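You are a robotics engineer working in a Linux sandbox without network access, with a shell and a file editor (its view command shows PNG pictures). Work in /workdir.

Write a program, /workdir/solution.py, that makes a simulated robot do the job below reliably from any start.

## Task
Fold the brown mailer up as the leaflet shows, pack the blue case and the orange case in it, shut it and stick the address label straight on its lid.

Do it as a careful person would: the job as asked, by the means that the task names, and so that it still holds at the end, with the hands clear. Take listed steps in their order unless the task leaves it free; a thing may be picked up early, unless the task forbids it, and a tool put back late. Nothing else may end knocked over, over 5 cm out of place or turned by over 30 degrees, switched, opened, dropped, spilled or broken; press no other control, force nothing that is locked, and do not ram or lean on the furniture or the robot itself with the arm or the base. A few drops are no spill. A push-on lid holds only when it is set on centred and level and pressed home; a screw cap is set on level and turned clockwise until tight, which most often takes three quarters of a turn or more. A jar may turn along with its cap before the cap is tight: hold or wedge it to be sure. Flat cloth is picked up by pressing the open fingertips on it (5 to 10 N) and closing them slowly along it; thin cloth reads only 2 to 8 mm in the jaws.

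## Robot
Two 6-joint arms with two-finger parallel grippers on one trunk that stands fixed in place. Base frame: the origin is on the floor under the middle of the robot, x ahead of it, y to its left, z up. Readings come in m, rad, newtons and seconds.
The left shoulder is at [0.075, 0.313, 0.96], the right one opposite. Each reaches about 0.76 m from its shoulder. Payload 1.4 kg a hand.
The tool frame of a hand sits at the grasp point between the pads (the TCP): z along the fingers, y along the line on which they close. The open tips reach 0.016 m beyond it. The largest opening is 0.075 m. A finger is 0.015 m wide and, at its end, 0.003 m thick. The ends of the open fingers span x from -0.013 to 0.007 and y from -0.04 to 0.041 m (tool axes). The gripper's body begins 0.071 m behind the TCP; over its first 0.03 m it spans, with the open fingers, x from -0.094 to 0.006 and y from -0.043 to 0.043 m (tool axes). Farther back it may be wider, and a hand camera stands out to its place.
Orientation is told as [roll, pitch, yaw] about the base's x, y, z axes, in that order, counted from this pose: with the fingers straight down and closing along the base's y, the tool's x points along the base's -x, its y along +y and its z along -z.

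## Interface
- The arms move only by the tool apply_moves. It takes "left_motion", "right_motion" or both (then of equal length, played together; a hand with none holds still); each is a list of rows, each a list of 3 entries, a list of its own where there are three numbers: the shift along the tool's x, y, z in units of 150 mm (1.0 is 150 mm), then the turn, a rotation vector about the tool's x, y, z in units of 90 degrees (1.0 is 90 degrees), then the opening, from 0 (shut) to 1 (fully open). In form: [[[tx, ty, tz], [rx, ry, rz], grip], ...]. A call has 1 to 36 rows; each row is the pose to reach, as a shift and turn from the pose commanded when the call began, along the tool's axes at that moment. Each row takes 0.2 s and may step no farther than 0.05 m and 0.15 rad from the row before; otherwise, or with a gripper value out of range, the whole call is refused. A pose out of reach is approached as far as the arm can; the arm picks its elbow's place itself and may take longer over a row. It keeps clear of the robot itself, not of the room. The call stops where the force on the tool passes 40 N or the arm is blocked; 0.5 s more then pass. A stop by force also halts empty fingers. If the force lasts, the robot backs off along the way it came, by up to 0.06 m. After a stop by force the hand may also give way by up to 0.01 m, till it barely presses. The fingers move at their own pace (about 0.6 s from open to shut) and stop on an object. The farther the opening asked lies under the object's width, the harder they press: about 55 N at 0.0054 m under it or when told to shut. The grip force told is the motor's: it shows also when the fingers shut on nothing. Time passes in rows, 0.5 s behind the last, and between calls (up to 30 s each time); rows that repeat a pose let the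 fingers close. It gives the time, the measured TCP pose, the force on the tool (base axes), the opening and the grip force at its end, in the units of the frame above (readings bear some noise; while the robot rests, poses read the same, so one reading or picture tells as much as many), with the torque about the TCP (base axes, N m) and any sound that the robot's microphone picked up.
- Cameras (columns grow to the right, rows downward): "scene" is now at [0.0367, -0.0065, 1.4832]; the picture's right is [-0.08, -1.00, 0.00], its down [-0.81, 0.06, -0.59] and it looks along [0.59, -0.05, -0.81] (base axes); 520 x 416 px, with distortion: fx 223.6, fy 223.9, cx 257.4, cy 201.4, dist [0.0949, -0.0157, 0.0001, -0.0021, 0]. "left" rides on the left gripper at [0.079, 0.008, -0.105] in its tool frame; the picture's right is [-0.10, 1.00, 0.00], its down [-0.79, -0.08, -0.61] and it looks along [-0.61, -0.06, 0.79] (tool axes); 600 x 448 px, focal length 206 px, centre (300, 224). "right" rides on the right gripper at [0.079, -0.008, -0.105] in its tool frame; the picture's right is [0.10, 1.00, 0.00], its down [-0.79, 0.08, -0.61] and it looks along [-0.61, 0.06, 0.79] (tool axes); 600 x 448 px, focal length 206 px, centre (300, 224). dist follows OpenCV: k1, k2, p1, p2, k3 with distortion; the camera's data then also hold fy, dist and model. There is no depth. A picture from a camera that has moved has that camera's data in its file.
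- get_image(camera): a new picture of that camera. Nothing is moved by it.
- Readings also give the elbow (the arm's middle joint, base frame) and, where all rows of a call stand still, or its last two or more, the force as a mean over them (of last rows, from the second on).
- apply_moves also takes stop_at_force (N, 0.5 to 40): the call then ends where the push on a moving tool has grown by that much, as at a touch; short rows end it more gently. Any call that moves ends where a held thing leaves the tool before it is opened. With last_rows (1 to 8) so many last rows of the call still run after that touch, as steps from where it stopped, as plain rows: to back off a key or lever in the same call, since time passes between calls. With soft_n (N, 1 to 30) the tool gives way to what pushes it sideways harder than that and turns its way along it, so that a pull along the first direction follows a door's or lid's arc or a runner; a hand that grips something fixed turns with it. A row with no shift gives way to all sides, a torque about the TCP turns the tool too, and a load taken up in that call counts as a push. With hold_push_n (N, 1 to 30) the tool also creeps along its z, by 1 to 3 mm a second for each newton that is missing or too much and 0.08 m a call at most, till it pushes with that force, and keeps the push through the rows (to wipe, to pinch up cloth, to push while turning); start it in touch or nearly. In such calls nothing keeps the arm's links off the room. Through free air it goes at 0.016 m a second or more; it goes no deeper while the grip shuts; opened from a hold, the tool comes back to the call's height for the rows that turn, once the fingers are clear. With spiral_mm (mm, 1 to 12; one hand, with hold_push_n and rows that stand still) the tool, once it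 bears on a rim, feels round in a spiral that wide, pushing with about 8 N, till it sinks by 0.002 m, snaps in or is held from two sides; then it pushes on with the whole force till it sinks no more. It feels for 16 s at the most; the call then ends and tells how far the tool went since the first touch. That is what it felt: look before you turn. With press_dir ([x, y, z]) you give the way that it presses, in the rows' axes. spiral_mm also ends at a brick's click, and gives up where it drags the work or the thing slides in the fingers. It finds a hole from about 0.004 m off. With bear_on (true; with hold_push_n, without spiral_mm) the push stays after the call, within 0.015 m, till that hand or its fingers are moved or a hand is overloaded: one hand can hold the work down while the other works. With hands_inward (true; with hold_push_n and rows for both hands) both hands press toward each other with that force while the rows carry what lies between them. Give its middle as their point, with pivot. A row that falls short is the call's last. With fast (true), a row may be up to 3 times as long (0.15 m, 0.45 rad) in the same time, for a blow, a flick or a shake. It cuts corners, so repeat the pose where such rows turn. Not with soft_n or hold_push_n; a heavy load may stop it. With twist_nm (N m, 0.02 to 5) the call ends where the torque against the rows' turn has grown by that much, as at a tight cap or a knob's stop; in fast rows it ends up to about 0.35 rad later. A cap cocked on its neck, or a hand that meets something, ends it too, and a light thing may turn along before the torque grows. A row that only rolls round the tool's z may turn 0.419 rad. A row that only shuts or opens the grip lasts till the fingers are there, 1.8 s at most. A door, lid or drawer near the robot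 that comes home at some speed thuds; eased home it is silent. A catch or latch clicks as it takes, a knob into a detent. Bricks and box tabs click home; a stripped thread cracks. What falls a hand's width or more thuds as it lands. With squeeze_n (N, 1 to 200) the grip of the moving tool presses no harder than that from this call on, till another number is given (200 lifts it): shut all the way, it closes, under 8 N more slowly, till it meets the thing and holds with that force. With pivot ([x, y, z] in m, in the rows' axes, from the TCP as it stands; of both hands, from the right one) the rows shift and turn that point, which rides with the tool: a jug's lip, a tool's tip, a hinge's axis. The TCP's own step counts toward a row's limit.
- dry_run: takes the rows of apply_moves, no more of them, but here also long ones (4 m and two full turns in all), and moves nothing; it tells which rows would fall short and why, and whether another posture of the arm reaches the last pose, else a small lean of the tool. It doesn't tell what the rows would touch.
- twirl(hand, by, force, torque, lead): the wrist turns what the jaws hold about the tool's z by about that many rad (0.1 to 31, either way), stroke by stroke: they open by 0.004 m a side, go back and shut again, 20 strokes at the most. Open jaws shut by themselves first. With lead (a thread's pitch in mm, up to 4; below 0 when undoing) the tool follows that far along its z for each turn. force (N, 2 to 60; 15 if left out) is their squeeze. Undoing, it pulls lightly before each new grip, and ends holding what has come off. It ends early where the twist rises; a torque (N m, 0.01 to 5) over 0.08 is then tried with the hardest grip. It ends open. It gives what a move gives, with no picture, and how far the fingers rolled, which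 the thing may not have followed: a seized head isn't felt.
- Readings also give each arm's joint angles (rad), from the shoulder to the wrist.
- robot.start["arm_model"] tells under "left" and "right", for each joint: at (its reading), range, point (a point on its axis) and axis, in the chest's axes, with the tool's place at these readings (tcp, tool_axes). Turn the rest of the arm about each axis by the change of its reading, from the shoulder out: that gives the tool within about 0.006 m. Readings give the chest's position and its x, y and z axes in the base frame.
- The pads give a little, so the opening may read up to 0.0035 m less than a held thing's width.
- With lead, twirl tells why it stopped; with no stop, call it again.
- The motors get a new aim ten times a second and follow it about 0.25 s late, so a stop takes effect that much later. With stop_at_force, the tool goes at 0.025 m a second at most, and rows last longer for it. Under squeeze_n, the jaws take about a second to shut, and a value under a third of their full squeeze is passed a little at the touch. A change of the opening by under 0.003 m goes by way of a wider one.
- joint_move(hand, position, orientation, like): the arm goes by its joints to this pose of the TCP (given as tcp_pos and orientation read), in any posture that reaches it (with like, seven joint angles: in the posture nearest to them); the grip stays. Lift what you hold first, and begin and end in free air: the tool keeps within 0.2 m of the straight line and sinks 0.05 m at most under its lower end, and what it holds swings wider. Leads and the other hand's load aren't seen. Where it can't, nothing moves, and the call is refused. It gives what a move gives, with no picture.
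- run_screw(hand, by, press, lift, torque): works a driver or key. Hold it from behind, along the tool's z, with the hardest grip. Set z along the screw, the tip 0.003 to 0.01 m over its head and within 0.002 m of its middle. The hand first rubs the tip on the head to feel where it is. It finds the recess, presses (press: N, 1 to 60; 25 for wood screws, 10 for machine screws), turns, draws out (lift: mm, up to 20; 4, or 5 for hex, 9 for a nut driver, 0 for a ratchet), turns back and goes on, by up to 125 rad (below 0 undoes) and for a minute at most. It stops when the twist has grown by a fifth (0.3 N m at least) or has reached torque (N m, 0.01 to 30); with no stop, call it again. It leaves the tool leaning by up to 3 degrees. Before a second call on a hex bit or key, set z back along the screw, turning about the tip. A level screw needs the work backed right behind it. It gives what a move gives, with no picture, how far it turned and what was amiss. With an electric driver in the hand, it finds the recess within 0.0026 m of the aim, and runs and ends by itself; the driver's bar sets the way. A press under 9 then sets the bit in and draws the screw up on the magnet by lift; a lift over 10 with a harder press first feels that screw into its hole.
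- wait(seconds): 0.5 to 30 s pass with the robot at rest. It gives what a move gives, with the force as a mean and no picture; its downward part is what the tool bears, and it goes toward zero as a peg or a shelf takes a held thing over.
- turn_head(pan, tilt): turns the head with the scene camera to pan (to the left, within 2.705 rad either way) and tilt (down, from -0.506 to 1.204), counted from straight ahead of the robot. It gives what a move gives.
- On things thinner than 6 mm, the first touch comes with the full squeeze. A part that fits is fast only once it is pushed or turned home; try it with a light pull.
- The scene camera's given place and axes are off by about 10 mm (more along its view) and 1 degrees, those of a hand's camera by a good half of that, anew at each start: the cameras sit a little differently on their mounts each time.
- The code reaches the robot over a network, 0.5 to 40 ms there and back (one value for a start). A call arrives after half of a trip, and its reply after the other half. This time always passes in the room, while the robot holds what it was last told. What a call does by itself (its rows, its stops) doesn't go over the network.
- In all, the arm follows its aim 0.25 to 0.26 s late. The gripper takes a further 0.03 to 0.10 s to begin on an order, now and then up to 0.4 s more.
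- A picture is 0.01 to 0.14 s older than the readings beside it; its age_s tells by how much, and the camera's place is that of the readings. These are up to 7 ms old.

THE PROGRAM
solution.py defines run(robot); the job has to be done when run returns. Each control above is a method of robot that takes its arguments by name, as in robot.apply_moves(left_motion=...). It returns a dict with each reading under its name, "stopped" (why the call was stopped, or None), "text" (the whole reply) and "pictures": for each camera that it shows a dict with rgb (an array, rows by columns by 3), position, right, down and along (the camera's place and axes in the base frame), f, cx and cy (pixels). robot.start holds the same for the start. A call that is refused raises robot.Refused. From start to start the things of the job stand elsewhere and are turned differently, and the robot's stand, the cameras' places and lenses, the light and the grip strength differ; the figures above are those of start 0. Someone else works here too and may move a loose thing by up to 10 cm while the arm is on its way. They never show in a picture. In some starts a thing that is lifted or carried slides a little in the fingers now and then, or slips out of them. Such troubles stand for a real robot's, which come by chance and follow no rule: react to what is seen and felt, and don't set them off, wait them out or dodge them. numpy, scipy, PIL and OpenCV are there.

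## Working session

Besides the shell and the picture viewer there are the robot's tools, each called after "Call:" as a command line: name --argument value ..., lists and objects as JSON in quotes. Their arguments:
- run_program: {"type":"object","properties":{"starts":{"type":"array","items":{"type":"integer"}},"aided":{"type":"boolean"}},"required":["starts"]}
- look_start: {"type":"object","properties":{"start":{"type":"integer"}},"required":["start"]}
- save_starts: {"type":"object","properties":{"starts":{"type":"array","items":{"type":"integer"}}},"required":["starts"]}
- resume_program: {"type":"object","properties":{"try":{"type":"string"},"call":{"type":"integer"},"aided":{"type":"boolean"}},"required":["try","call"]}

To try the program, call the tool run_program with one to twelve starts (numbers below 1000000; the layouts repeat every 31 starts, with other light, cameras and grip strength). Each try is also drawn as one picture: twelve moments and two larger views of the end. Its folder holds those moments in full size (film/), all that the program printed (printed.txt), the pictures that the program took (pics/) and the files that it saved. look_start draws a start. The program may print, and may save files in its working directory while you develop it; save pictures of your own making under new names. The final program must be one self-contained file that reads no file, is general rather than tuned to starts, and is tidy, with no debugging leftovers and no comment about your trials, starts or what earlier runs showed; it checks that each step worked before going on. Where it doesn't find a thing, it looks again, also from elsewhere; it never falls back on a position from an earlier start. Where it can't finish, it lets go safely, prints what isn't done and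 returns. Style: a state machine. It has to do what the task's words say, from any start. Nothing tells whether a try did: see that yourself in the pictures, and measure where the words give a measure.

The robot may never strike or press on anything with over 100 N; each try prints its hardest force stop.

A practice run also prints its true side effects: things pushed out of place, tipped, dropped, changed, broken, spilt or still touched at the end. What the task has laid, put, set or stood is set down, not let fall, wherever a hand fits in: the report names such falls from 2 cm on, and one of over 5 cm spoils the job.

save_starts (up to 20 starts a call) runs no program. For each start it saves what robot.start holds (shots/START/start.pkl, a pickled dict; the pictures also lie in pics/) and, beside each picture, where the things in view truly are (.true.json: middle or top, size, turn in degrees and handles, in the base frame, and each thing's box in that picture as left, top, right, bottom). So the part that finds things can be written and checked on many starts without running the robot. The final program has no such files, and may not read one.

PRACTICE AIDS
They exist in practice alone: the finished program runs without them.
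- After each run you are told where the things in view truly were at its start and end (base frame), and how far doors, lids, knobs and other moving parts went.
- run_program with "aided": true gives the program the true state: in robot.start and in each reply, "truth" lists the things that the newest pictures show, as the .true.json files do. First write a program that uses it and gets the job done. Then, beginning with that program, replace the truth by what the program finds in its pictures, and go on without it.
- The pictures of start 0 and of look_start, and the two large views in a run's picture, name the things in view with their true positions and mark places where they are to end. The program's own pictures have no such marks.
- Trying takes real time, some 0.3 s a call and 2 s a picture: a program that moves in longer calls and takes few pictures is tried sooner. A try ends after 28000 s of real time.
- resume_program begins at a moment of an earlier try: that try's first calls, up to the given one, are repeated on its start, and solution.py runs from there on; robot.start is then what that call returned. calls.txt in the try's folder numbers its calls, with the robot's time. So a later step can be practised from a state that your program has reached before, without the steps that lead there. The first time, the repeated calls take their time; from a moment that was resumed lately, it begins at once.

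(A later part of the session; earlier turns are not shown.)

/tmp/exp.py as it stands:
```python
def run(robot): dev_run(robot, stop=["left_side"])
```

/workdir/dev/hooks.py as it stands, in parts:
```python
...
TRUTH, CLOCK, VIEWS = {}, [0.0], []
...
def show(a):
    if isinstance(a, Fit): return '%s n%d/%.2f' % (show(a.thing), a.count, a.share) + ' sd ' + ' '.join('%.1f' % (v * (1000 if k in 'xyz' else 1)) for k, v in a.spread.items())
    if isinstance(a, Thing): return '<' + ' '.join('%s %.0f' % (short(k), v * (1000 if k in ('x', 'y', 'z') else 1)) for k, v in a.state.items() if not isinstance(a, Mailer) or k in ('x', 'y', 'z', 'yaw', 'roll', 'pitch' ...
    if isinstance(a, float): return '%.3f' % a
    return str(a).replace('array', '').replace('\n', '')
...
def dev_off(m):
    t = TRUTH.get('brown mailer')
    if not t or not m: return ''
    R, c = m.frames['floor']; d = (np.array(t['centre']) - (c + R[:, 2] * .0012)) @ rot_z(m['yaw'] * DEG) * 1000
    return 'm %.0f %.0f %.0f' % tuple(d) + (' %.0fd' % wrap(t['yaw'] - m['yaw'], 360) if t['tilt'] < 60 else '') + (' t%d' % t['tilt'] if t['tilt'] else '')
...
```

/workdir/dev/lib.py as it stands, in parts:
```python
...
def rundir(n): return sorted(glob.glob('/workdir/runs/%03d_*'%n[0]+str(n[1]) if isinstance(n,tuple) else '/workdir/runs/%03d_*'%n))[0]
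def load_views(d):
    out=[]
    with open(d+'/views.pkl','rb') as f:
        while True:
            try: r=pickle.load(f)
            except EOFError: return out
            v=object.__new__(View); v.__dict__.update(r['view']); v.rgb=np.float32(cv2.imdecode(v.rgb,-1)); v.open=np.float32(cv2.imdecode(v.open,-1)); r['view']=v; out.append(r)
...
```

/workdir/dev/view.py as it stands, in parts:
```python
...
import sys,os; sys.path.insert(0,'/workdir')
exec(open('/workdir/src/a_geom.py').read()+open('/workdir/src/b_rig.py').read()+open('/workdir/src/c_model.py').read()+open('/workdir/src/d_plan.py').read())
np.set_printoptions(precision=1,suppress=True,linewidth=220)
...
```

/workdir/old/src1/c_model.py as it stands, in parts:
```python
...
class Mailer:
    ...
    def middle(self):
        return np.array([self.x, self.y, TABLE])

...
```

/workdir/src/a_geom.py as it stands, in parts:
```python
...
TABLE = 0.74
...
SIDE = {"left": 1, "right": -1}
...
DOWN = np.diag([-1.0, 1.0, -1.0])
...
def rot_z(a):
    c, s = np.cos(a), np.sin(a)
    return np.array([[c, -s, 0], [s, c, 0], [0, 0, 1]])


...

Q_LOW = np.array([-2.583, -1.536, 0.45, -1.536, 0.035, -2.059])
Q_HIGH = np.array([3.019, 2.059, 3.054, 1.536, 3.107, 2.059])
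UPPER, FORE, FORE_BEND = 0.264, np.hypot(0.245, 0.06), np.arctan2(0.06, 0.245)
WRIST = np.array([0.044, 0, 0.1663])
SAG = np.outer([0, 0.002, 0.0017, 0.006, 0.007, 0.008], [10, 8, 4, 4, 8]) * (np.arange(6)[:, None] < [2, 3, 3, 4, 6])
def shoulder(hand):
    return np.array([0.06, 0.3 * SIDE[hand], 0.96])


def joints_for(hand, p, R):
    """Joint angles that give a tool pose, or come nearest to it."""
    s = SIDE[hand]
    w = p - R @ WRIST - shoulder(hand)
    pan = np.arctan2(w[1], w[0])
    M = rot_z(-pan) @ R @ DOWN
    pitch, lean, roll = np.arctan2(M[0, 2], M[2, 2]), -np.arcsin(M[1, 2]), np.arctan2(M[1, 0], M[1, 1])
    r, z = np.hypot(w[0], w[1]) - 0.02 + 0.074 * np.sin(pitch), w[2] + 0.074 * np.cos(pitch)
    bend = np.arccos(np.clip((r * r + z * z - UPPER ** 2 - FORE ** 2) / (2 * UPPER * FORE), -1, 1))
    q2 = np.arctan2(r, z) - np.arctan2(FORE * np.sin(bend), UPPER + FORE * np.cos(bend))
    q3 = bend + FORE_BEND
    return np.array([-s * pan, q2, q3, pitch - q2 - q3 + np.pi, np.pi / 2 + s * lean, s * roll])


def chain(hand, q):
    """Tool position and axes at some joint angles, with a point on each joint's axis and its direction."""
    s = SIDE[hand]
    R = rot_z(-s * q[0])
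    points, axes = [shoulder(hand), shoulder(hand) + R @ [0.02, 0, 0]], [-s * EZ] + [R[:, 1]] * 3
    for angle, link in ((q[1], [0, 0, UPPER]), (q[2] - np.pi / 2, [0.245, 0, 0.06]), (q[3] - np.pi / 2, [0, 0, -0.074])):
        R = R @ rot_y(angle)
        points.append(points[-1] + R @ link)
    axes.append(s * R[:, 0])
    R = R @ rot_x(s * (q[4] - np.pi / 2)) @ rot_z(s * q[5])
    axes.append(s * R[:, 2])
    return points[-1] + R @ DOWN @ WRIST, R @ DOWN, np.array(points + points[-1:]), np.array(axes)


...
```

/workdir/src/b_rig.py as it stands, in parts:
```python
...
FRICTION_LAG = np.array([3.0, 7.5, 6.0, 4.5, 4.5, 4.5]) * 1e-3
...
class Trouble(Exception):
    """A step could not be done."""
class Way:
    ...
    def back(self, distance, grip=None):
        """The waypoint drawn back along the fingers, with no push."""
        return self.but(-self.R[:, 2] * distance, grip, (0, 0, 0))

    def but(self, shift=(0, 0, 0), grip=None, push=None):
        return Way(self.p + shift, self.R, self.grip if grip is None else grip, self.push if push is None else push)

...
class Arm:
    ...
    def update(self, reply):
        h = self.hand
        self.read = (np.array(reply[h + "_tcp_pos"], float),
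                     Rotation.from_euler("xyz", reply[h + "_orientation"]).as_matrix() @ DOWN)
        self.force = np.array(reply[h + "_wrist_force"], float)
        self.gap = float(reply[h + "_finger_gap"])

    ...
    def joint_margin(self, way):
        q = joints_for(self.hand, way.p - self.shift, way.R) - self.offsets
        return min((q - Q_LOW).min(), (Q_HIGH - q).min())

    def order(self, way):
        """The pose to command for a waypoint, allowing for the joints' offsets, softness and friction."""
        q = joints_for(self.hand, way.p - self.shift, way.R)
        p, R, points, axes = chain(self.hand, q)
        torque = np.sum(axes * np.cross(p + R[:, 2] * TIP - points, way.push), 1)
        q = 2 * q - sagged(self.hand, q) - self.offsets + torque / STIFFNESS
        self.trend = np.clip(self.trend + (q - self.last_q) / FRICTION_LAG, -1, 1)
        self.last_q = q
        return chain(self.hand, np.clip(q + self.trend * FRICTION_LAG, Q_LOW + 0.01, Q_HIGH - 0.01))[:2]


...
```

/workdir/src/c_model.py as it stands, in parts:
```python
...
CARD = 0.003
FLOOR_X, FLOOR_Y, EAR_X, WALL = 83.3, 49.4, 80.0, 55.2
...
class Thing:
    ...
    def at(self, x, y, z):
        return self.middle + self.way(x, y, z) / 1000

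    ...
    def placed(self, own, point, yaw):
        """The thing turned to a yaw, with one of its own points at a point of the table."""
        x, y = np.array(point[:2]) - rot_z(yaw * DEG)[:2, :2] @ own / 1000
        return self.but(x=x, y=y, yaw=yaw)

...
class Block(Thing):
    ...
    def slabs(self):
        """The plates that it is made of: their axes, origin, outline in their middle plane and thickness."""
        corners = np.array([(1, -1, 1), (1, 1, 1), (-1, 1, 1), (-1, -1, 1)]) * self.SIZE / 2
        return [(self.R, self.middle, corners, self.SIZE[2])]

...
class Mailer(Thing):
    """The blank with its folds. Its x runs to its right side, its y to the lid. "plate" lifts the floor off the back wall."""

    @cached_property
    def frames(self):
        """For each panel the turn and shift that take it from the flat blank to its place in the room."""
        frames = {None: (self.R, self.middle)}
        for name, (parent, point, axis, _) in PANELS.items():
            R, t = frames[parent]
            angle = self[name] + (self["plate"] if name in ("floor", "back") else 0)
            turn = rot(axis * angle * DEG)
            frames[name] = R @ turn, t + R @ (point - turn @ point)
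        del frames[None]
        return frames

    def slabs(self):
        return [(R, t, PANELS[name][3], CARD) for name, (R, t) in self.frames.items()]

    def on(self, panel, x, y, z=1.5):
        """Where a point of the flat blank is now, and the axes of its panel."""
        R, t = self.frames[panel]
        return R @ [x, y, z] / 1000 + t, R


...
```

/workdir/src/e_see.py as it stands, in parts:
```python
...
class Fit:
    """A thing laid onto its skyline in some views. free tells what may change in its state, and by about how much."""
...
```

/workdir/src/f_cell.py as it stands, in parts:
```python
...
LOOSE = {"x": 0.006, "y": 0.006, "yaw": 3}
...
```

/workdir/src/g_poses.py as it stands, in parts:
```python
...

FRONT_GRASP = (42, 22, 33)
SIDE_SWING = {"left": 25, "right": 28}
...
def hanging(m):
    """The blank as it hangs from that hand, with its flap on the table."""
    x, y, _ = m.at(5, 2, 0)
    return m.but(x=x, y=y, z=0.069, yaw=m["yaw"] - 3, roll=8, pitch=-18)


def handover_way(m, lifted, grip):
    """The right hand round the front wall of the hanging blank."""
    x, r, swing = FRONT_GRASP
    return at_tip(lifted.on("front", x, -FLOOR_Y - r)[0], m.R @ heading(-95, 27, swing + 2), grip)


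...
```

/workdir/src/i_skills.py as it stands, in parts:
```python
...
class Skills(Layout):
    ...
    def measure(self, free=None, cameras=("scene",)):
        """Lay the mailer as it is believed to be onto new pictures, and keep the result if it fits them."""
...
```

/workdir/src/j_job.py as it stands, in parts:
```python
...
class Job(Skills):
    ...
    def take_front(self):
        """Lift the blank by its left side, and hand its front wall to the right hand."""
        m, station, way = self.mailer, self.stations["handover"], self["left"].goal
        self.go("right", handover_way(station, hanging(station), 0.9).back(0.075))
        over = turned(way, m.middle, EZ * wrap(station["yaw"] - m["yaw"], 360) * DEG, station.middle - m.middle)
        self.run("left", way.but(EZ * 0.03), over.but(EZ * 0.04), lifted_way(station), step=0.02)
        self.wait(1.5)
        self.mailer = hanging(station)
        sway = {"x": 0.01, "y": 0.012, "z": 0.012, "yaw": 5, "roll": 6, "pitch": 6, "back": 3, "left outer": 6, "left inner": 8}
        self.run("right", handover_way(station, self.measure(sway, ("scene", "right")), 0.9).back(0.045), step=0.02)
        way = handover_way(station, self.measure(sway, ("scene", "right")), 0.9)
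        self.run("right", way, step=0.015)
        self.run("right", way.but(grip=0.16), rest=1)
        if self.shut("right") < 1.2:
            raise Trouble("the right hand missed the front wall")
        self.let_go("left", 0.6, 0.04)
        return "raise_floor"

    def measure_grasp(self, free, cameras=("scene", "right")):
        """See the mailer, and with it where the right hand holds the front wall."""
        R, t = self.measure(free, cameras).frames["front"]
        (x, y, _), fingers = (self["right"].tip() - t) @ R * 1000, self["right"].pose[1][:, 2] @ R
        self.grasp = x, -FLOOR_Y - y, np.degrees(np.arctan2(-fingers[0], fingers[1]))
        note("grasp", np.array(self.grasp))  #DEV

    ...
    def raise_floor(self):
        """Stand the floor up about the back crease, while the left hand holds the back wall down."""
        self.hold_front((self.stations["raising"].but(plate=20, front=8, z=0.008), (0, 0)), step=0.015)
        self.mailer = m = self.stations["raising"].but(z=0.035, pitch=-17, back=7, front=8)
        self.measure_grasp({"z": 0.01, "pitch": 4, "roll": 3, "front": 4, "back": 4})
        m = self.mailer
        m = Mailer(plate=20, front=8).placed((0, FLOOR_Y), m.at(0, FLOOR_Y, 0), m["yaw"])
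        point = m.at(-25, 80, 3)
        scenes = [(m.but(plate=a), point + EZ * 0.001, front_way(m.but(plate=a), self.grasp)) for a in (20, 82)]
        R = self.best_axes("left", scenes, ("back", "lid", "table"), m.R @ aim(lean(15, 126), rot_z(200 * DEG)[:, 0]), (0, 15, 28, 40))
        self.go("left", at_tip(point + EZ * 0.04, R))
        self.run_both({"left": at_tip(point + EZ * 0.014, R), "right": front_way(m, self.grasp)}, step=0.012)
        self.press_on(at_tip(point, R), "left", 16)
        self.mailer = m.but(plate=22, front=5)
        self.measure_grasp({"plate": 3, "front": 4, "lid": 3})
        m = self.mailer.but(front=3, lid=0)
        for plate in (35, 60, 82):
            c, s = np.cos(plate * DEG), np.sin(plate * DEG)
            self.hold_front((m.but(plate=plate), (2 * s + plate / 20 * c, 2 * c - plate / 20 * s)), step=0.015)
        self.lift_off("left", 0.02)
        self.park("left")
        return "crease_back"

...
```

View /workdir/my/a.png

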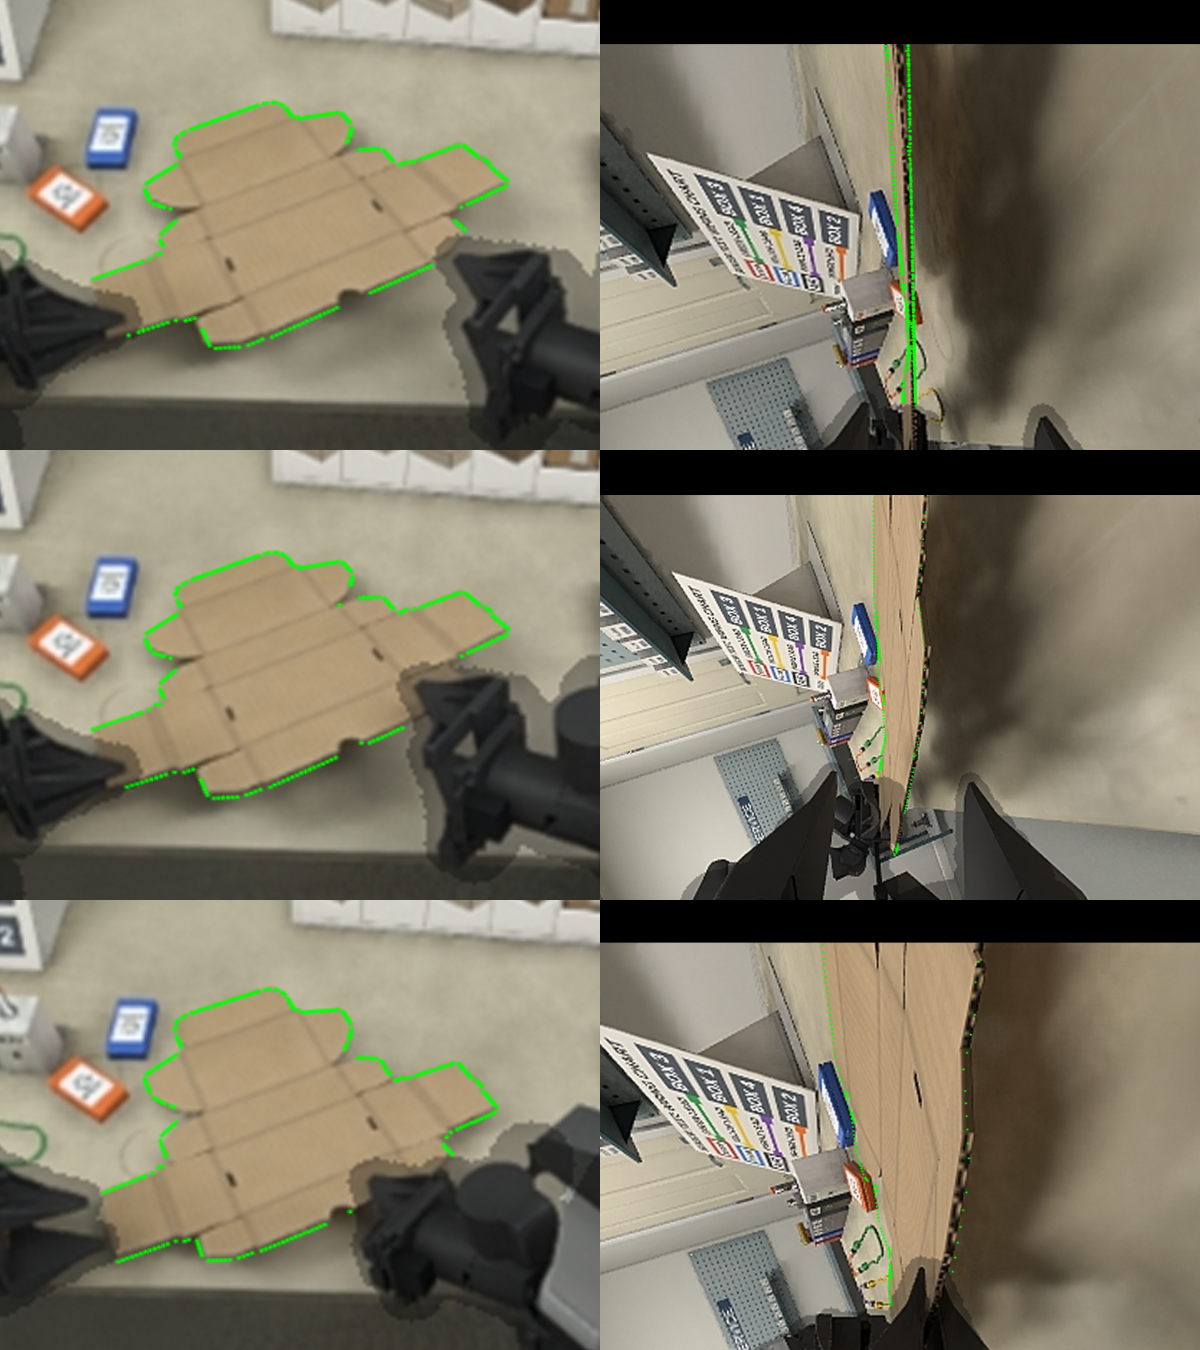

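```bash
cd /workdir; python - <<'E'
s=open('src/a_geom.py').read()
a=s.index('def joints_for'); b=s.index('def chain')
s=s[:a]+'''def solve_joints(hand, p, R):
    """Joint angles that give a tool pose, or come nearest to it; and how much of the arm's reach is left there."""
    s = SIDE[hand]
    w = p - R @ WRIST - shoulder(hand)
    pan = np.arctan2(w[1], w[0])
    M = rot_z(-pan) @ R @ DOWN
    pitch, lean, roll = np.arctan2(M[0, 2], M[2, 2]), -np.arcsin(M[1, 2]), np.arctan2(M[1, 0], M[1, 1])
    r, z = np.hypot(w[0], w[1]) - 0.02 + 0.074 * np.sin(pitch), w[2] + 0.074 * np.cos(pitch)
    bend = np.arccos(np.clip((min(r * r + z * z, REACH ** 2) - UPPER ** 2 - FORE ** 2) / (2 * UPPER * FORE), -1, 1))
    q2 = np.arctan2(r, z) - np.arctan2(FORE * np.sin(bend), UPPER + FORE * np.cos(bend))
    q3 = bend + FORE_BEND
    return np.array([-s * pan, q2, q3, pitch - q2 - q3 + np.pi, np.pi / 2 + s * lean, s * roll]), REACH - np.hypot(r, z)


def joints_for(hand, p, R):
    return solve_joints(hand, p, R)[0]


'''+s[b:]
s=s.replace("WRIST = np.array","REACH = 0.5134\nWRIST = np.array")
s=s.replace("Q_LOW = np.array([-2.583, -1.536, 0.45,","Q_LOW = np.array([-2.583, -1.536, 0.44,")
open('src/a_geom.py','w').write(s)

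s=open('src/b_rig.py').read()
s=s.replace('''        q = joints_for(self.hand, way.p - self.shift, way.R) - self.offsets
        return min((q - Q_LOW).min(), (Q_HIGH - q).min())
''','''        """How far the arm is from the end of its joints' range at a waypoint; a quarter metre of reach counts as a radian."""
        q, reach = solve_joints(self.hand, way.p - self.shift, way.R)
        return min(np.delete(q - self.offsets - Q_LOW, 2).min(), (Q_HIGH - q + self.offsets).min(), 4 * reach)
''')
s=s.replace('''        q = joints_for(self.hand, way.p - self.shift, way.R)
        p, R, points, axes = chain(self.hand, q)
''','''        if self.joint_margin(way) < -0.06:
            raise Trouble("a pose is out of the %s arm's reach" % self.hand)
        q = joints_for(self.hand, way.p - self.shift, way.R)
        p, R, points, axes = chain(self.hand, q)
''')
s=s.replace("np.clip(q + self.trend * FRICTION_LAG, Q_LOW + 0.01, Q_HIGH - 0.01)","np.clip(q + self.trend * FRICTION_LAG, Q_LOW + 0.01, Q_HIGH - 0.01)")
open('src/b_rig.py','w').write(s)

s=open('src/c_model.py').read()
s=s.replace('''Its x runs to its right side, its y to the lid. "plate" lifts the floor off the back wall."""
''','''Its x runs to its right side, its y to the lid. "plate" lifts the floor off the back wall.
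    With "propped", its height is such that its lowest corner touches the table."""

    def __init__(self, **state):
        super().__init__(**state)
        if self["propped"]:
            self.middle[2] += TABLE + CARD / 2 - min((outline @ R[2] + t[2]).min() for R, t, outline, _ in self.slabs())
            del self.frames
''')
open('src/c_model.py','w').write(s)

s=open('src/g_poses.py').read()
s=s.replace("FRONT_GRASP = (42, 22, 33)","FRONT_GRASP = (42, 19, 33)")
s=s.replace('''    x, y, _ = m.at(5, 2, 0)
    return m.but(x=x, y=y, z=0.069, yaw=m["yaw"] - 3, roll=8, pitch=-18)''','''    x, y, _ = m.at(-4, 0, 0)
    return m.but(x=x, y=y, propped=1, roll=2, pitch=-20)''')
open('src/g_poses.py','w').write(s)

s=open('src/j_job.py').read()
s=s.replace('''sway = {"x": 0.01, "y": 0.012, "z": 0.012, "yaw": 5, "roll": 6, "pitch": 6, "back": 3, "left outer": 6, "left inner": 8}
        self.run("right", handover_way(station, self.measure(sway, ("scene", "right")), 0.9).back(0.045), step=0.02)
        way = handover_way(station, self.measure(sway, ("scene", "right")), 0.9)
''','''sway = {"x": 0.012, "y": 0.012, "yaw": 5, "roll": 6, "pitch": 6, "back": 1, "left outer": 6, "left inner": 8}
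        self.run("right", handover_way(station, self.measure(sway), 0.9).back(0.045), step=0.02)
        way = handover_way(station, self.measure(sway), 0.9)
''')
s=s.replace('''self.mailer = m = self.stations["raising"].but(z=0.035, pitch=-17, back=7, front=8)
        self.measure_grasp({"z": 0.01, "pitch": 4, "roll": 3, "front": 4, "back": 4})
        m = self.mailer
        m = Mailer(plate=20, front=8).placed((0, FLOOR_Y), m.at(0, FLOOR_Y, 0), m["yaw"])
''','''self.mailer = self.stations["raising"].but(propped=1, pitch=-16, back=7, front=9)
        self.measure_grasp({"pitch": 4, "roll": 3, "front": 4, "back": 4})
        m = self.stations["raising"].but(plate=20, front=8)
''')
s=s.replace('def measure_grasp(self, free, cameras=("scene", "right")):','def measure_grasp(self, free, cameras=("scene",)):')
open('src/j_job.py','w').write(s)
E
cat > /tmp/t.py <<'E'
import sys; sys.path.insert(0,'/workdir/dev')
from lib import *
V=load_views(rundir((86,13)))
sway = {"x": 0.012, "y": 0.012, "yaw": 5, "roll": 6, "pitch": 6, "back": 1, "left outer": 6, "left inner": 8}
for i,free in ((1,sway),(3,sway),(5,LOOSE|{"pitch": 4, "roll": 3, "front": 4, "back": 4})):
    m=Mailer(**V[i]['belief']).but(propped=1,back=0 if i<5 else 7); TRUTH.update(V[i]['truth']); vs=[V[i]['view'],V[i+1]['view']]
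    for sel in (vs[:1],vs):
        t=time.time(); f=Fit(m,sel,free); print(len(sel),show(f),dev_off(f.thing),time.time()-t)
E
python /tmp/t.py
```

```text
1 <x 435 y 58 yaw -62 z 69 roll 1 pitch -20 back 1> n227/0.92 sd 0.5 1.1 0.3 0.5 0.4 0.6 1.5 3.8 m -7 -1 -1 0d t21 0.12210798263549805
2 <x 436 y 55 yaw -62 z 69 roll 2 pitch -20 back 1> n315/0.49 sd 0.6 0.9 0.2 0.3 0.3 0.4 0.9 2.5 m -10 -0 -2 -0d t21 0.19336271286010742
1 <x 434 y 58 yaw -62 z 84 roll 0 pitch -20 back 1> n220/0.95 sd 0.6 1.1 0.3 0.5 0.4 0.6 1.5 3.8 m -7 -0 -0 0d t21 0.12331891059875488
2 <x 435 y 56 yaw -62 z 84 roll 1 pitch -20 back 1> n249/0.57 sd 0.6 1.0 0.3 0.4 0.4 0.5 1.1 3.1 m -9 0 -1 -0d t21 0.14763259887695312
1 <x 432 y 83 yaw -63 z 35 pitch -15 back 9 front 10 roll 2> n208/0.89 sd 0.6 1.0 0.3 0.7 0.5 1.8 0.9 m -7 1 -5 0d t16 0.09758734703063965
2 <x 432 y 82 yaw -63 z 35 pitch -15 back 9 front 10 roll 2> n249/0.65 sd 0.6 0.8 0.2 0.7 0.3 1.8 0.8 m -8 1 -6 0d t16 0.13994812965393066
```

```bash
cd /workdir && ls src dev && wc -l src/* && cat mk.sh && cat dev/hooks.py
```

```text
dev:
base0.py
cal.py
cal2.py
crop.py
fake.py
hooks.py
kin0.py
lay.py
lib.py
opt.py
show.py
stiff.py
t1.py
t2.py
t3.py
t4.py
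t5.py
t6.py
t7.py
t8.py
t9.py
view.py
vw.py
x.py

src:
a_geom.py
b_rig.py
c_model.py
d_plan.py
e_see.py
f_cell.py
g_poses.py
h_layout.py
i_skills.py
j_job.py
   112 src/a_geom.py
   179 src/b_rig.py
   170 src/c_model.py
   112 src/d_plan.py
   267 src/e_see.py
   222 src/f_cell.py
   132 src/g_poses.py
   179 src/h_layout.py
   248 src/i_skills.py
   428 src/j_job.py
  2049 total
#!/bin/bash
# development build: library + hooks + stdin
cd /workdir; cat - > /tmp/exp.py; cat src/[a-y]_*.py dev/hooks.py /tmp/exp.py > solution.py; python -c "compile(open('solution.py').read(),'s','exec')"


# ---- development hooks
import pickle, time, os, traceback
np.set_printoptions(precision=1, suppress=True, linewidth=250)
LOG = open('log.txt', 'a')
TRUTH, CLOCK, VIEWS = {}, [0.0], []
def true_state(name):
    t = TRUTH.get(name)
    return t and dict(x=t['centre'][0], y=t['centre'][1], yaw=t['yaw'])
def true_folds():
    return {n[13:].replace('wall top','top').replace(' wall','').replace('lid wing','wing').replace('tuck ',''): t['now'] for n, t in TRUTH.items() if 'now' in t and 'mailer' in n}
short = lambda n: ''.join(w[0] for w in n.split()) if ' ' in n else n
def show(a):
    if isinstance(a, Fit): return '%s n%d/%.2f' % (show(a.thing), a.count, a.share) + ' sd ' + ' '.join('%.1f' % (v * (1000 if k in 'xyz' else 1)) for k, v in a.spread.items())
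    if isinstance(a, Thing): return '<' + ' '.join('%s %.0f' % (short(k), v * (1000 if k in ('x', 'y', 'z') else 1)) for k, v in a.state.items() if not isinstance(a, Mailer) or k in ('x', 'y', 'z', 'yaw', 'roll', 'pitch', 'plate', 'front', 'back', 'lid', 'flap')) + '>'
    if isinstance(a, float): return '%.3f' % a
    return str(a).replace('array', '').replace('\n', '')
def note(*a): print('%4.0f' % CLOCK[0], *map(show, a), file=LOG, flush=True)
def dev_truth(reply):
    if 'truth' in reply: TRUTH.update({t['name']: t for t in reply['truth']})
SEEN = {}
def dev_folds(force=False):
    out = []
    for k, v in sorted(true_folds().items()):
        if abs(v - SEEN.get(k, 0)) > 2.5 or (force and abs(v) > 3): SEEN[k] = v; out.append('%s %.0f' % (short(k), v))
    return ' '.join(out)
def dev_off(m):
    t = TRUTH.get('brown mailer')
    if not t or not m: return ''
    R, c = m.frames['floor']; d = (np.array(t['centre']) - (c + R[:, 2] * .0012)) @ rot_z(m['yaw'] * DEG) * 1000
    return 'm %.0f %.0f %.0f' % tuple(d) + (' %.0fd' % wrap(t['yaw'] - m['yaw'], 360) if t['tilt'] < 60 else '') + (' t%d' % t['tilt'] if t['tilt'] else '')
LAST = {}
def dev_reply(rig, reply):
    CLOCK[0] = reply.get('time', CLOCK[0]); dev_truth(reply); LAST['n'] = LAST.get('n', 0) + 1
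    for l in reply['text'].split('\n'):
        if l and (':' not in l or any(k in l for k in ('reach', 'sound', 'heard', 'click', 'stop'))) and 'so far' not in l: note('   >>', l[:200])
def dev_moved(rig, paths, ok):
    names = [f.name for f in traceback.extract_stack() if f.name not in ('run', 'run_both', 'move', 'dev_moved', 'work', '<module>', '<lambda>')]
    m = getattr(rig, 'mailer', None); folds = dev_folds()
    if not m or ('go' in names and not folds and ok) or 'calibrate' in names: return
    o = ['  .' + names[-1][:10]]
    for h in paths:
        a = rig[h]; Z = rot_z(m['yaw'] * DEG); w = paths[h][-1]
        o.append('%s(%.0f %.0f %.0f) lag(%.0f %.0f %.0f) g%.1f' % (h[0], *((a.tip() - m.middle * [1, 1, 0] - EZ * TABLE) @ Z * 1000), *((a.tip() - w.tip) @ Z * 1000), a.gap * 1000))
    note(*o, folds, '|', dev_off(m))
def dev_fit(cell, fit, free, views=()):
    if views: dev_save('fit_%d' % views[0].number, dict(state=fit.thing.state, views=[v.number for v in views], free=free, start=cell.mailer.state))
    T = true_folds(); m = fit.thing
    note('  fit n%d/%.2f' % (fit.count, fit.share), dev_off(m), *['%s %.0f(%s)' % (short(k), m[k] * (1000 if k in 'xyz' else 1), '%.0f' % T[k] if k in T else '') for k in free or {} if k not in ('x', 'y', 'yaw')])
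STOP = []
class Halt(Exception): pass
CALLS = [0]
class Counted:
    def __init__(s, robot): s._r = robot
    def __getattr__(s, name):
        f = getattr(s._r, name)
        if name in ('start', 'Refused'): return f
        def call(**k):
            CALLS[0] += 1; r = f(**k); CLOCK[0] = r.get('time', CLOCK[0]); return r
        return call
def dev_state(cell, state):
    note('STATE', state, '#%d' % CALLS[0], 'at', cell.mailer, dev_folds(True), 'cpu %.0f' % time.process_time())
    dev_save('at_%s' % state, freeze(cell.__dict__) | {'_time': CLOCK[0], '_call': CALLS[0]})
    if state in STOP: raise Halt()
def dev_run(robot, stop=(), state=None, before=None):
    import glob
    STOP.extend(stop); dev_truth(robot.start); robot = Counted(robot); t = robot.start.get('time', 0)
    if t > 0:
        for path in sorted(glob.glob('/workdir/runs/*/at_*.pkl'), key=os.path.getmtime, reverse=True):
            d = pickle.load(open(path, 'rb'))
            if abs(d['_time'] - t) < 0.08 and (not state or path.endswith('at_%s.pkl' % state)): break
        else: note('NO STATE FOR', t); return
        job = object.__new__(Job); job.__dict__.update(getattr(Job, 'dev_defaults', {})); job.__dict__.update(thaw(d)); job.robot, job.reply = robot, robot.start
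        state = os.path.basename(path)[3:-4]; CALLS[0] = d.get('_call', 0); CLOCK[0] = t; note('resumed', path)
    else: job = Job(robot)
    try:
        if before: state = before(job) or state
        job.work(*[state] * bool(state)); note('DONE', dev_folds(True))
    except Halt: note('HALT')
    except Exception as e: note('FAIL', repr(e)[:150], [(f.name, f.lineno) for f in traceback.extract_tb(e.__traceback__)][2:], dev_folds(True))
    return job
def dev_side(tag):
    T = true_folds(); a, b, c = (T.get('left ' + k, 0) for k in ('outer', 'top', 'inner'))
    note('  side', tag, '%.1f %.1f %.1f' % (a, b, c), 'end %.1f' % (55.2 * np.sin(a * DEG) + 6.5 * np.sin((a + b) * DEG) + 53.3 * np.sin((a + b + c) * DEG)))
def dev_view(cell, camera, view, reply):
    dev_truth(reply)
    if 'truth' in reply or True:
        v = dict(view.__dict__); v['rgb'] = cv2.imencode('.png', np.uint8(np.clip(view.rgb + .5, 0, 255)))[1]; v['open'] = cv2.imencode('.png', np.uint8(view.open))[1]
        n = len(VIEWS); VIEWS.append(camera); view.number = n
        with open('views.pkl', 'ab') as f: pickle.dump(dict(n=n, t=CLOCK[0], camera=camera, view=v, belief=cell.mailer and cell.mailer.state, truth=dict(TRUTH)), f)
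def dev_save(name, data): pickle.dump(data, open(name + '.pkl', 'wb'))
def freeze(o):
    if isinstance(o, Thing): return ('thing', type(o).__name__, o.state)
    if isinstance(o, (Way, Arm, Bench)): return ('object', type(o).__name__, freeze(o.__dict__))
    if isinstance(o, dict): return {k: freeze(v) for k, v in o.items() if k not in ('robot', 'reply')}
    if isinstance(o, list): return [freeze(v) for v in o]
    return o
def thaw(o):
    if isinstance(o, tuple) and o and isinstance(o[0], str) and o[0] == 'thing': return globals()[o[1]](**o[2])
    if isinstance(o, tuple) and o and isinstance(o[0], str) and o[0] == 'object':
        x = object.__new__(globals()[o[1]]); x.__dict__.update(thaw(o[2])); return x
    if isinstance(o, dict): return {k: thaw(v) for k, v in o.items()}
    if isinstance(o, list): return [thaw(v) for v in o]
    return o
def dev_keep(cell, name):
    dev_save(name, freeze(cell.__dict__)); note('kept', name, cell.reply['time'])
def compare(cell, tag=''):
    o = [tag]
    for name, t in (('brown mailer', cell.mailer), ('blue case', cell.cases.get('blue')), ('orange case', cell.cases.get('orange')), ('address label', cell.label)):
        s = true_state(name)
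        if s and t: o.append('%s %.0f %.0f %.1f' % (name[:4], (t['x'] - s['x']) * 1e3, (t['y'] - s['y']) * 1e3, wrap(t['yaw'] - s['yaw'], 180)))
    note('belief-truth', *o)
```

```bash
cd /workdir && cat src/a_geom.py src/b_rig.py
```

```text
import re
from functools import cached_property

import cv2
import numpy as np
from scipy.ndimage import gaussian_filter1d
from scipy.optimize import least_squares
from scipy.sparse.csgraph import dijkstra
from scipy.spatial.transform import Rotation

# ---------------------------------------------------------------- geometry

TABLE = 0.74
HANDS = ("left", "right")
SIDE = {"left": 1, "right": -1}
OTHER = {"left": "right", "right": "left"}
DOWN = np.diag([-1.0, 1.0, -1.0])
EX, EY, EZ = np.eye(3)
DEG = np.pi / 180


def rot_x(a):
    c, s = np.cos(a), np.sin(a)
    return np.array([[1, 0, 0], [0, c, -s], [0, s, c]])


def rot_y(a):
    c, s = np.cos(a), np.sin(a)
    return np.array([[c, 0, s], [0, 1, 0], [-s, 0, c]])


def rot_z(a):
    c, s = np.cos(a), np.sin(a)
    return np.array([[c, -s, 0], [s, c, 0], [0, 0, 1]])


def rot(vector):
    return cv2.Rodrigues(np.asarray(vector, float))[0]


def rotvec(R):
    return Rotation.from_matrix(R).as_rotvec()


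def unit(v):
    v = np.asarray(v, float)
    return v / np.linalg.norm(v)


def wrap(a, period=2 * np.pi):
    return (a + period / 2) % period - period / 2


def aim(fingers, camera_side):
    """Tool axes with the fingers along one direction and the camera toward another."""
    z = unit(fingers)
    y = unit(np.cross(z, camera_side))
    return np.array([np.cross(y, z), y, z]).T


# ---------------------------------------------------------------- arm kinematics

Q_LOW = np.array([-2.583, -1.536, 0.44, -1.536, 0.035, -2.059])
Q_HIGH = np.array([3.019, 2.059, 3.054, 1.536, 3.107, 2.059])
UPPER, FORE, FORE_BEND = 0.264, np.hypot(0.245, 0.06), np.arctan2(0.06, 0.245)
REACH = 0.5134
WRIST = np.array([0.044, 0, 0.1663])
SAG = np.outer([0, 0.002, 0.0017, 0.006, 0.007, 0.008], [10, 8, 4, 4, 8]) * (np.arange(6)[:, None] < [2, 3, 3, 4, 6])


def shoulder(hand):
    return np.array([0.06, 0.3 * SIDE[hand], 0.96])


def solve_joints(hand, p, R):
    """Joint angles that give a tool pose, or come nearest to it; and how much of the arm's reach is left there."""
    s = SIDE[hand]
    w = p - R @ WRIST - shoulder(hand)
    pan = np.arctan2(w[1], w[0])
    M = rot_z(-pan) @ R @ DOWN
    pitch, lean, roll = np.arctan2(M[0, 2], M[2, 2]), -np.arcsin(M[1, 2]), np.arctan2(M[1, 0], M[1, 1])
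    r, z = np.hypot(w[0], w[1]) - 0.02 + 0.074 * np.sin(pitch), w[2] + 0.074 * np.cos(pitch)
    bend = np.arccos(np.clip((min(r * r + z * z, REACH ** 2) - UPPER ** 2 - FORE ** 2) / (2 * UPPER * FORE), -1, 1))
    q2 = np.arctan2(r, z) - np.arctan2(FORE * np.sin(bend), UPPER + FORE * np.cos(bend))
    q3 = bend + FORE_BEND
    return np.array([-s * pan, q2, q3, pitch - q2 - q3 + np.pi, np.pi / 2 + s * lean, s * roll]), REACH - np.hypot(r, z)


def joints_for(hand, p, R):
    return solve_joints(hand, p, R)[0]


def chain(hand, q):
    """Tool position and axes at some joint angles, with a point on each joint's axis and its direction."""
    s = SIDE[hand]
    R = rot_z(-s * q[0])
    points, axes = [shoulder(hand), shoulder(hand) + R @ [0.02, 0, 0]], [-s * EZ] + [R[:, 1]] * 3
    for angle, link in ((q[1], [0, 0, UPPER]), (q[2] - np.pi / 2, [0.245, 0, 0.06]), (q[3] - np.pi / 2, [0, 0, -0.074])):
        R = R @ rot_y(angle)
        points.append(points[-1] + R @ link)
    axes.append(s * R[:, 0])
    R = R @ rot_x(s * (q[4] - np.pi / 2)) @ rot_z(s * q[5])
    axes.append(s * R[:, 2])
    return points[-1] + R @ DOWN @ WRIST, R @ DOWN, np.array(points + points[-1:]), np.array(axes)


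def sagged(hand, q):
    """Joint angles as the arm's own weight bends them."""
    p, R, points, axes = chain(hand, q)
    masses = np.array([(points[1] + points[2]) / 2, (points[2] + points[3]) / 2, points[3], points[4], p - R @ [0.04, 0, 0.11]])
    arms = masses[None] - points[:, None]
    return q + np.sum(SAG * (axes[:, None, 1] * arms[..., 0] - axes[:, None, 0] * arms[..., 1]), 1)


# ---------------------------------------------------------------- moving the arms

OPENING = 0.075
TIP = 0.016
STIFFNESS = np.array([80.0, 80.0, 80.0, 11.0, 10.0, 10.0])
FRICTION_LAG = np.array([3.0, 7.5, 6.0, 4.5, 4.5, 4.5]) * 1e-3
USUAL_OFFSETS, USUAL_SHIFT = np.array([0, -0.03, 0.01, 0, 0, 0]), np.array([0.004, 0, -0.001])


class Trouble(Exception):
    """A step could not be done."""


class Way:
    """A waypoint: true tool position and axes, the opening, and the force that the fingertips are to exert."""

    def __init__(self, p, R, grip, push=(0, 0, 0)):
        self.p, self.R, self.grip, self.push = np.array(p, float), R, grip, np.array(push, float)

    @property
    def tip(self):
        return self.p + self.R[:, 2] * TIP

    def back(self, distance, grip=None):
        """The waypoint drawn back along the fingers, with no push."""
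        return self.but(-self.R[:, 2] * distance, grip, (0, 0, 0))

    def but(self, shift=(0, 0, 0), grip=None, push=None):
        return Way(self.p + shift, self.R, self.grip if grip is None else grip, self.push if push is None else push)

    def toward(self, other, t):
        return Way(self.p + (other.p - self.p) * t, self.R @ rot(rotvec(self.R.T @ other.R) * t),
                   self.grip + (other.grip - self.grip) * t, self.push + (other.push - self.push) * t)


def at_tip(point, R, grip=0.0, finger=0, push=(0, 0, 0)):
    """The waypoint that puts the end of a finger (+1, -1; 0 for their middle) at a point."""
    return Way(point - R @ [0, finger * grip * OPENING / 2, TIP], R, grip, push)


def in_steps(last, goals, step, turn, ramp=1.0):
    """Rows (a waypoint for each hand) that lead through others with no more than a given shift, turn and change of force."""
    rows = []
    for goal in goals:
        n = max(max(np.linalg.norm(way.p - last[h].p) / step, np.linalg.norm(rotvec(last[h].R.T @ way.R)) / turn,
                    np.linalg.norm(way.push - last[h].push) / ramp) for h, way in goal.items())
        n = max(1, int(np.ceil(n - 1e-6)))
        rows += [{h: last[h].toward(way, k / n) for h, way in goal.items()} for k in range(1, n + 1)]
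        last = goal
    return rows


class Arm:
    """One arm: what it was last told, and how its readings map to where it truly is."""

    def __init__(self, hand, reply):
        self.hand = hand
        self.offsets, self.shift = USUAL_OFFSETS, USUAL_SHIFT
        self.mount_p, self.mount_R = np.zeros(3), np.eye(3)
        self.trend = np.zeros(6)
        self.update(reply)
        self.resync(self.gap / OPENING)

    def update(self, reply):
        h = self.hand
        self.read = (np.array(reply[h + "_tcp_pos"], float),
                     Rotation.from_euler("xyz", reply[h + "_orientation"]).as_matrix() @ DOWN)
        self.force = np.array(reply[h + "_wrist_force"], float)
        self.gap = float(reply[h + "_finger_gap"])

    def resync(self, grip):
        self.told = self.read
        self.goal = Way(*self.pose, min(grip, 1.0))
        self.last_q = joints_for(self.hand, *self.read)

    @property
    def pose(self):
        p, R = chain(self.hand, sagged(self.hand, joints_for(self.hand, *self.read)) + self.offsets)[:2]
        return p + self.shift, R

    @property
    def now(self):
        return Way(*self.pose, min(self.gap / OPENING, 1.0))

    def tip(self, finger=0):
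        p, R = self.pose
        return p + R @ [0, finger * self.gap / 2, TIP]

    def stiffness(self, way):
        """The force that each metre of lag at the fingertips stands for."""
        p, R, points, axes = chain(self.hand, joints_for(self.hand, way.p, way.R))
        levers = np.cross(axes, way.tip - points)
        return np.linalg.inv(levers.T @ (levers / STIFFNESS[:, None]))

    def joint_margin(self, way):
        """How far the arm is from the end of its joints' range at a waypoint; a quarter metre of reach counts as a radian."""
        q, reach = solve_joints(self.hand, way.p - self.shift, way.R)
        return min(np.delete(q - self.offsets - Q_LOW, 2).min(), (Q_HIGH - q + self.offsets).min(), 4 * reach)

    def order(self, way):
        """The pose to command for a waypoint, allowing for the joints' offsets, softness and friction."""
        if self.joint_margin(way) < -0.06:
            raise Trouble("a pose is out of the %s arm's reach" % self.hand)
        q = joints_for(self.hand, way.p - self.shift, way.R)
        p, R, points, axes = chain(self.hand, q)
        torque = np.sum(axes * np.cross(p + R[:, 2] * TIP - points, way.push), 1)
        q = 2 * q - sagged(self.hand, q) - self.offsets + torque / STIFFNESS
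        self.trend = np.clip(self.trend + (q - self.last_q) / FRICTION_LAG, -1, 1)
        self.last_q = q
        return chain(self.hand, np.clip(q + self.trend * FRICTION_LAG, Q_LOW + 0.01, Q_HIGH - 0.01))[:2]


class Rig:
    """Both arms and the cameras."""

    def __init__(self, robot):
        self.robot = robot
        self.reply = robot.start
        self.clicks = 0
        self.arms = {h: Arm(h, robot.start) for h in HANDS}

    def __getitem__(self, hand):
        return self.arms[hand]

    def take(self, reply):
        self.reply = reply
        self.clicks += "heard: click" in reply["text"]
        for arm in self.arms.values():
            arm.update(reply)
        dev_reply(self, reply)  #DEV

    def wait(self, seconds):
        self.take(self.robot.wait(seconds=seconds))

    def move(self, paths, step=0.035, turn=0.11, ramp=2.0, rest=0, **options):
        """Lead one or both hands through waypoints, in step with each other. Tells whether they got there."""
        paths = {h: path if isinstance(path, list) else [path] for h, path in paths.items()}
        goals = [{h: path[min(i, len(path) - 1)] for h, path in paths.items()} for i in range(max(map(len, paths.values())))]
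        ways = in_steps({h: self[h].goal for h in paths}, goals, step, turn, ramp)
        rows = [{h: Way(*self[h].order(way[h]), way[h].grip) for h in paths} for way in ways + ways[-1:] * rest]
        while rows:
            rows = in_steps({h: Way(*self[h].told, self[h].goal.grip) for h in rows[0]}, rows, 0.049, 0.148)
            played = self._play(rows[:36], options)
            if not played:
                dev_moved(self, paths, False)  #DEV
                return False
            if self.reply["stopped"]:
                held = {h: Way(*arm.order(arm.goal), arm.goal.grip) for h, arm in self.arms.items() if h not in paths}
                rows, played = [held | row for row in rows], played - 1
            rows = rows[played:]
        dev_moved(self, paths, True)  #DEV
        for h in paths:
            self[h].goal = goals[-1][h]
        return True

    def _play(self, rows, options):
        """Play up to 36 rows. Tells how many of them were begun, or 0 if it is no use going on."""
        motion = {}
        for h in rows[0]:
            p, R = self[h].told
            motion[h + "_motion"] = [[(R.T @ (row[h].p - p) / 0.15).tolist(), (rotvec(R.T @ row[h].R) / (np.pi / 2)).tolist(),
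                                      float(np.clip(row[h].grip, 0, 1))] for row in rows]
        self.take(self.robot.apply_moves(**motion, **options))
        text, stop = self.reply["text"], re.search(r"stopped in row (\d+)", self.reply["text"])
        if self.reply["stopped"] is None and "out of reach" not in text and "robot's body" not in text:
            for h, row in rows[-1].items():
                self[h].told = row.p, row.R
            return len(rows)
        reached = rows[int(stop[1]) - 1 if stop else -1]
        for h, row in reached.items():
            self[h].resync(row.grip)
        if self.reply["stopped"]:
            for arm in self.arms.values():
                arm.told = arm.read
        if stop and "left the tool" in text and all(self[h].gap > 0.0012 or row.grip for h, row in reached.items()):
            return int(stop[1])
        return 0
```

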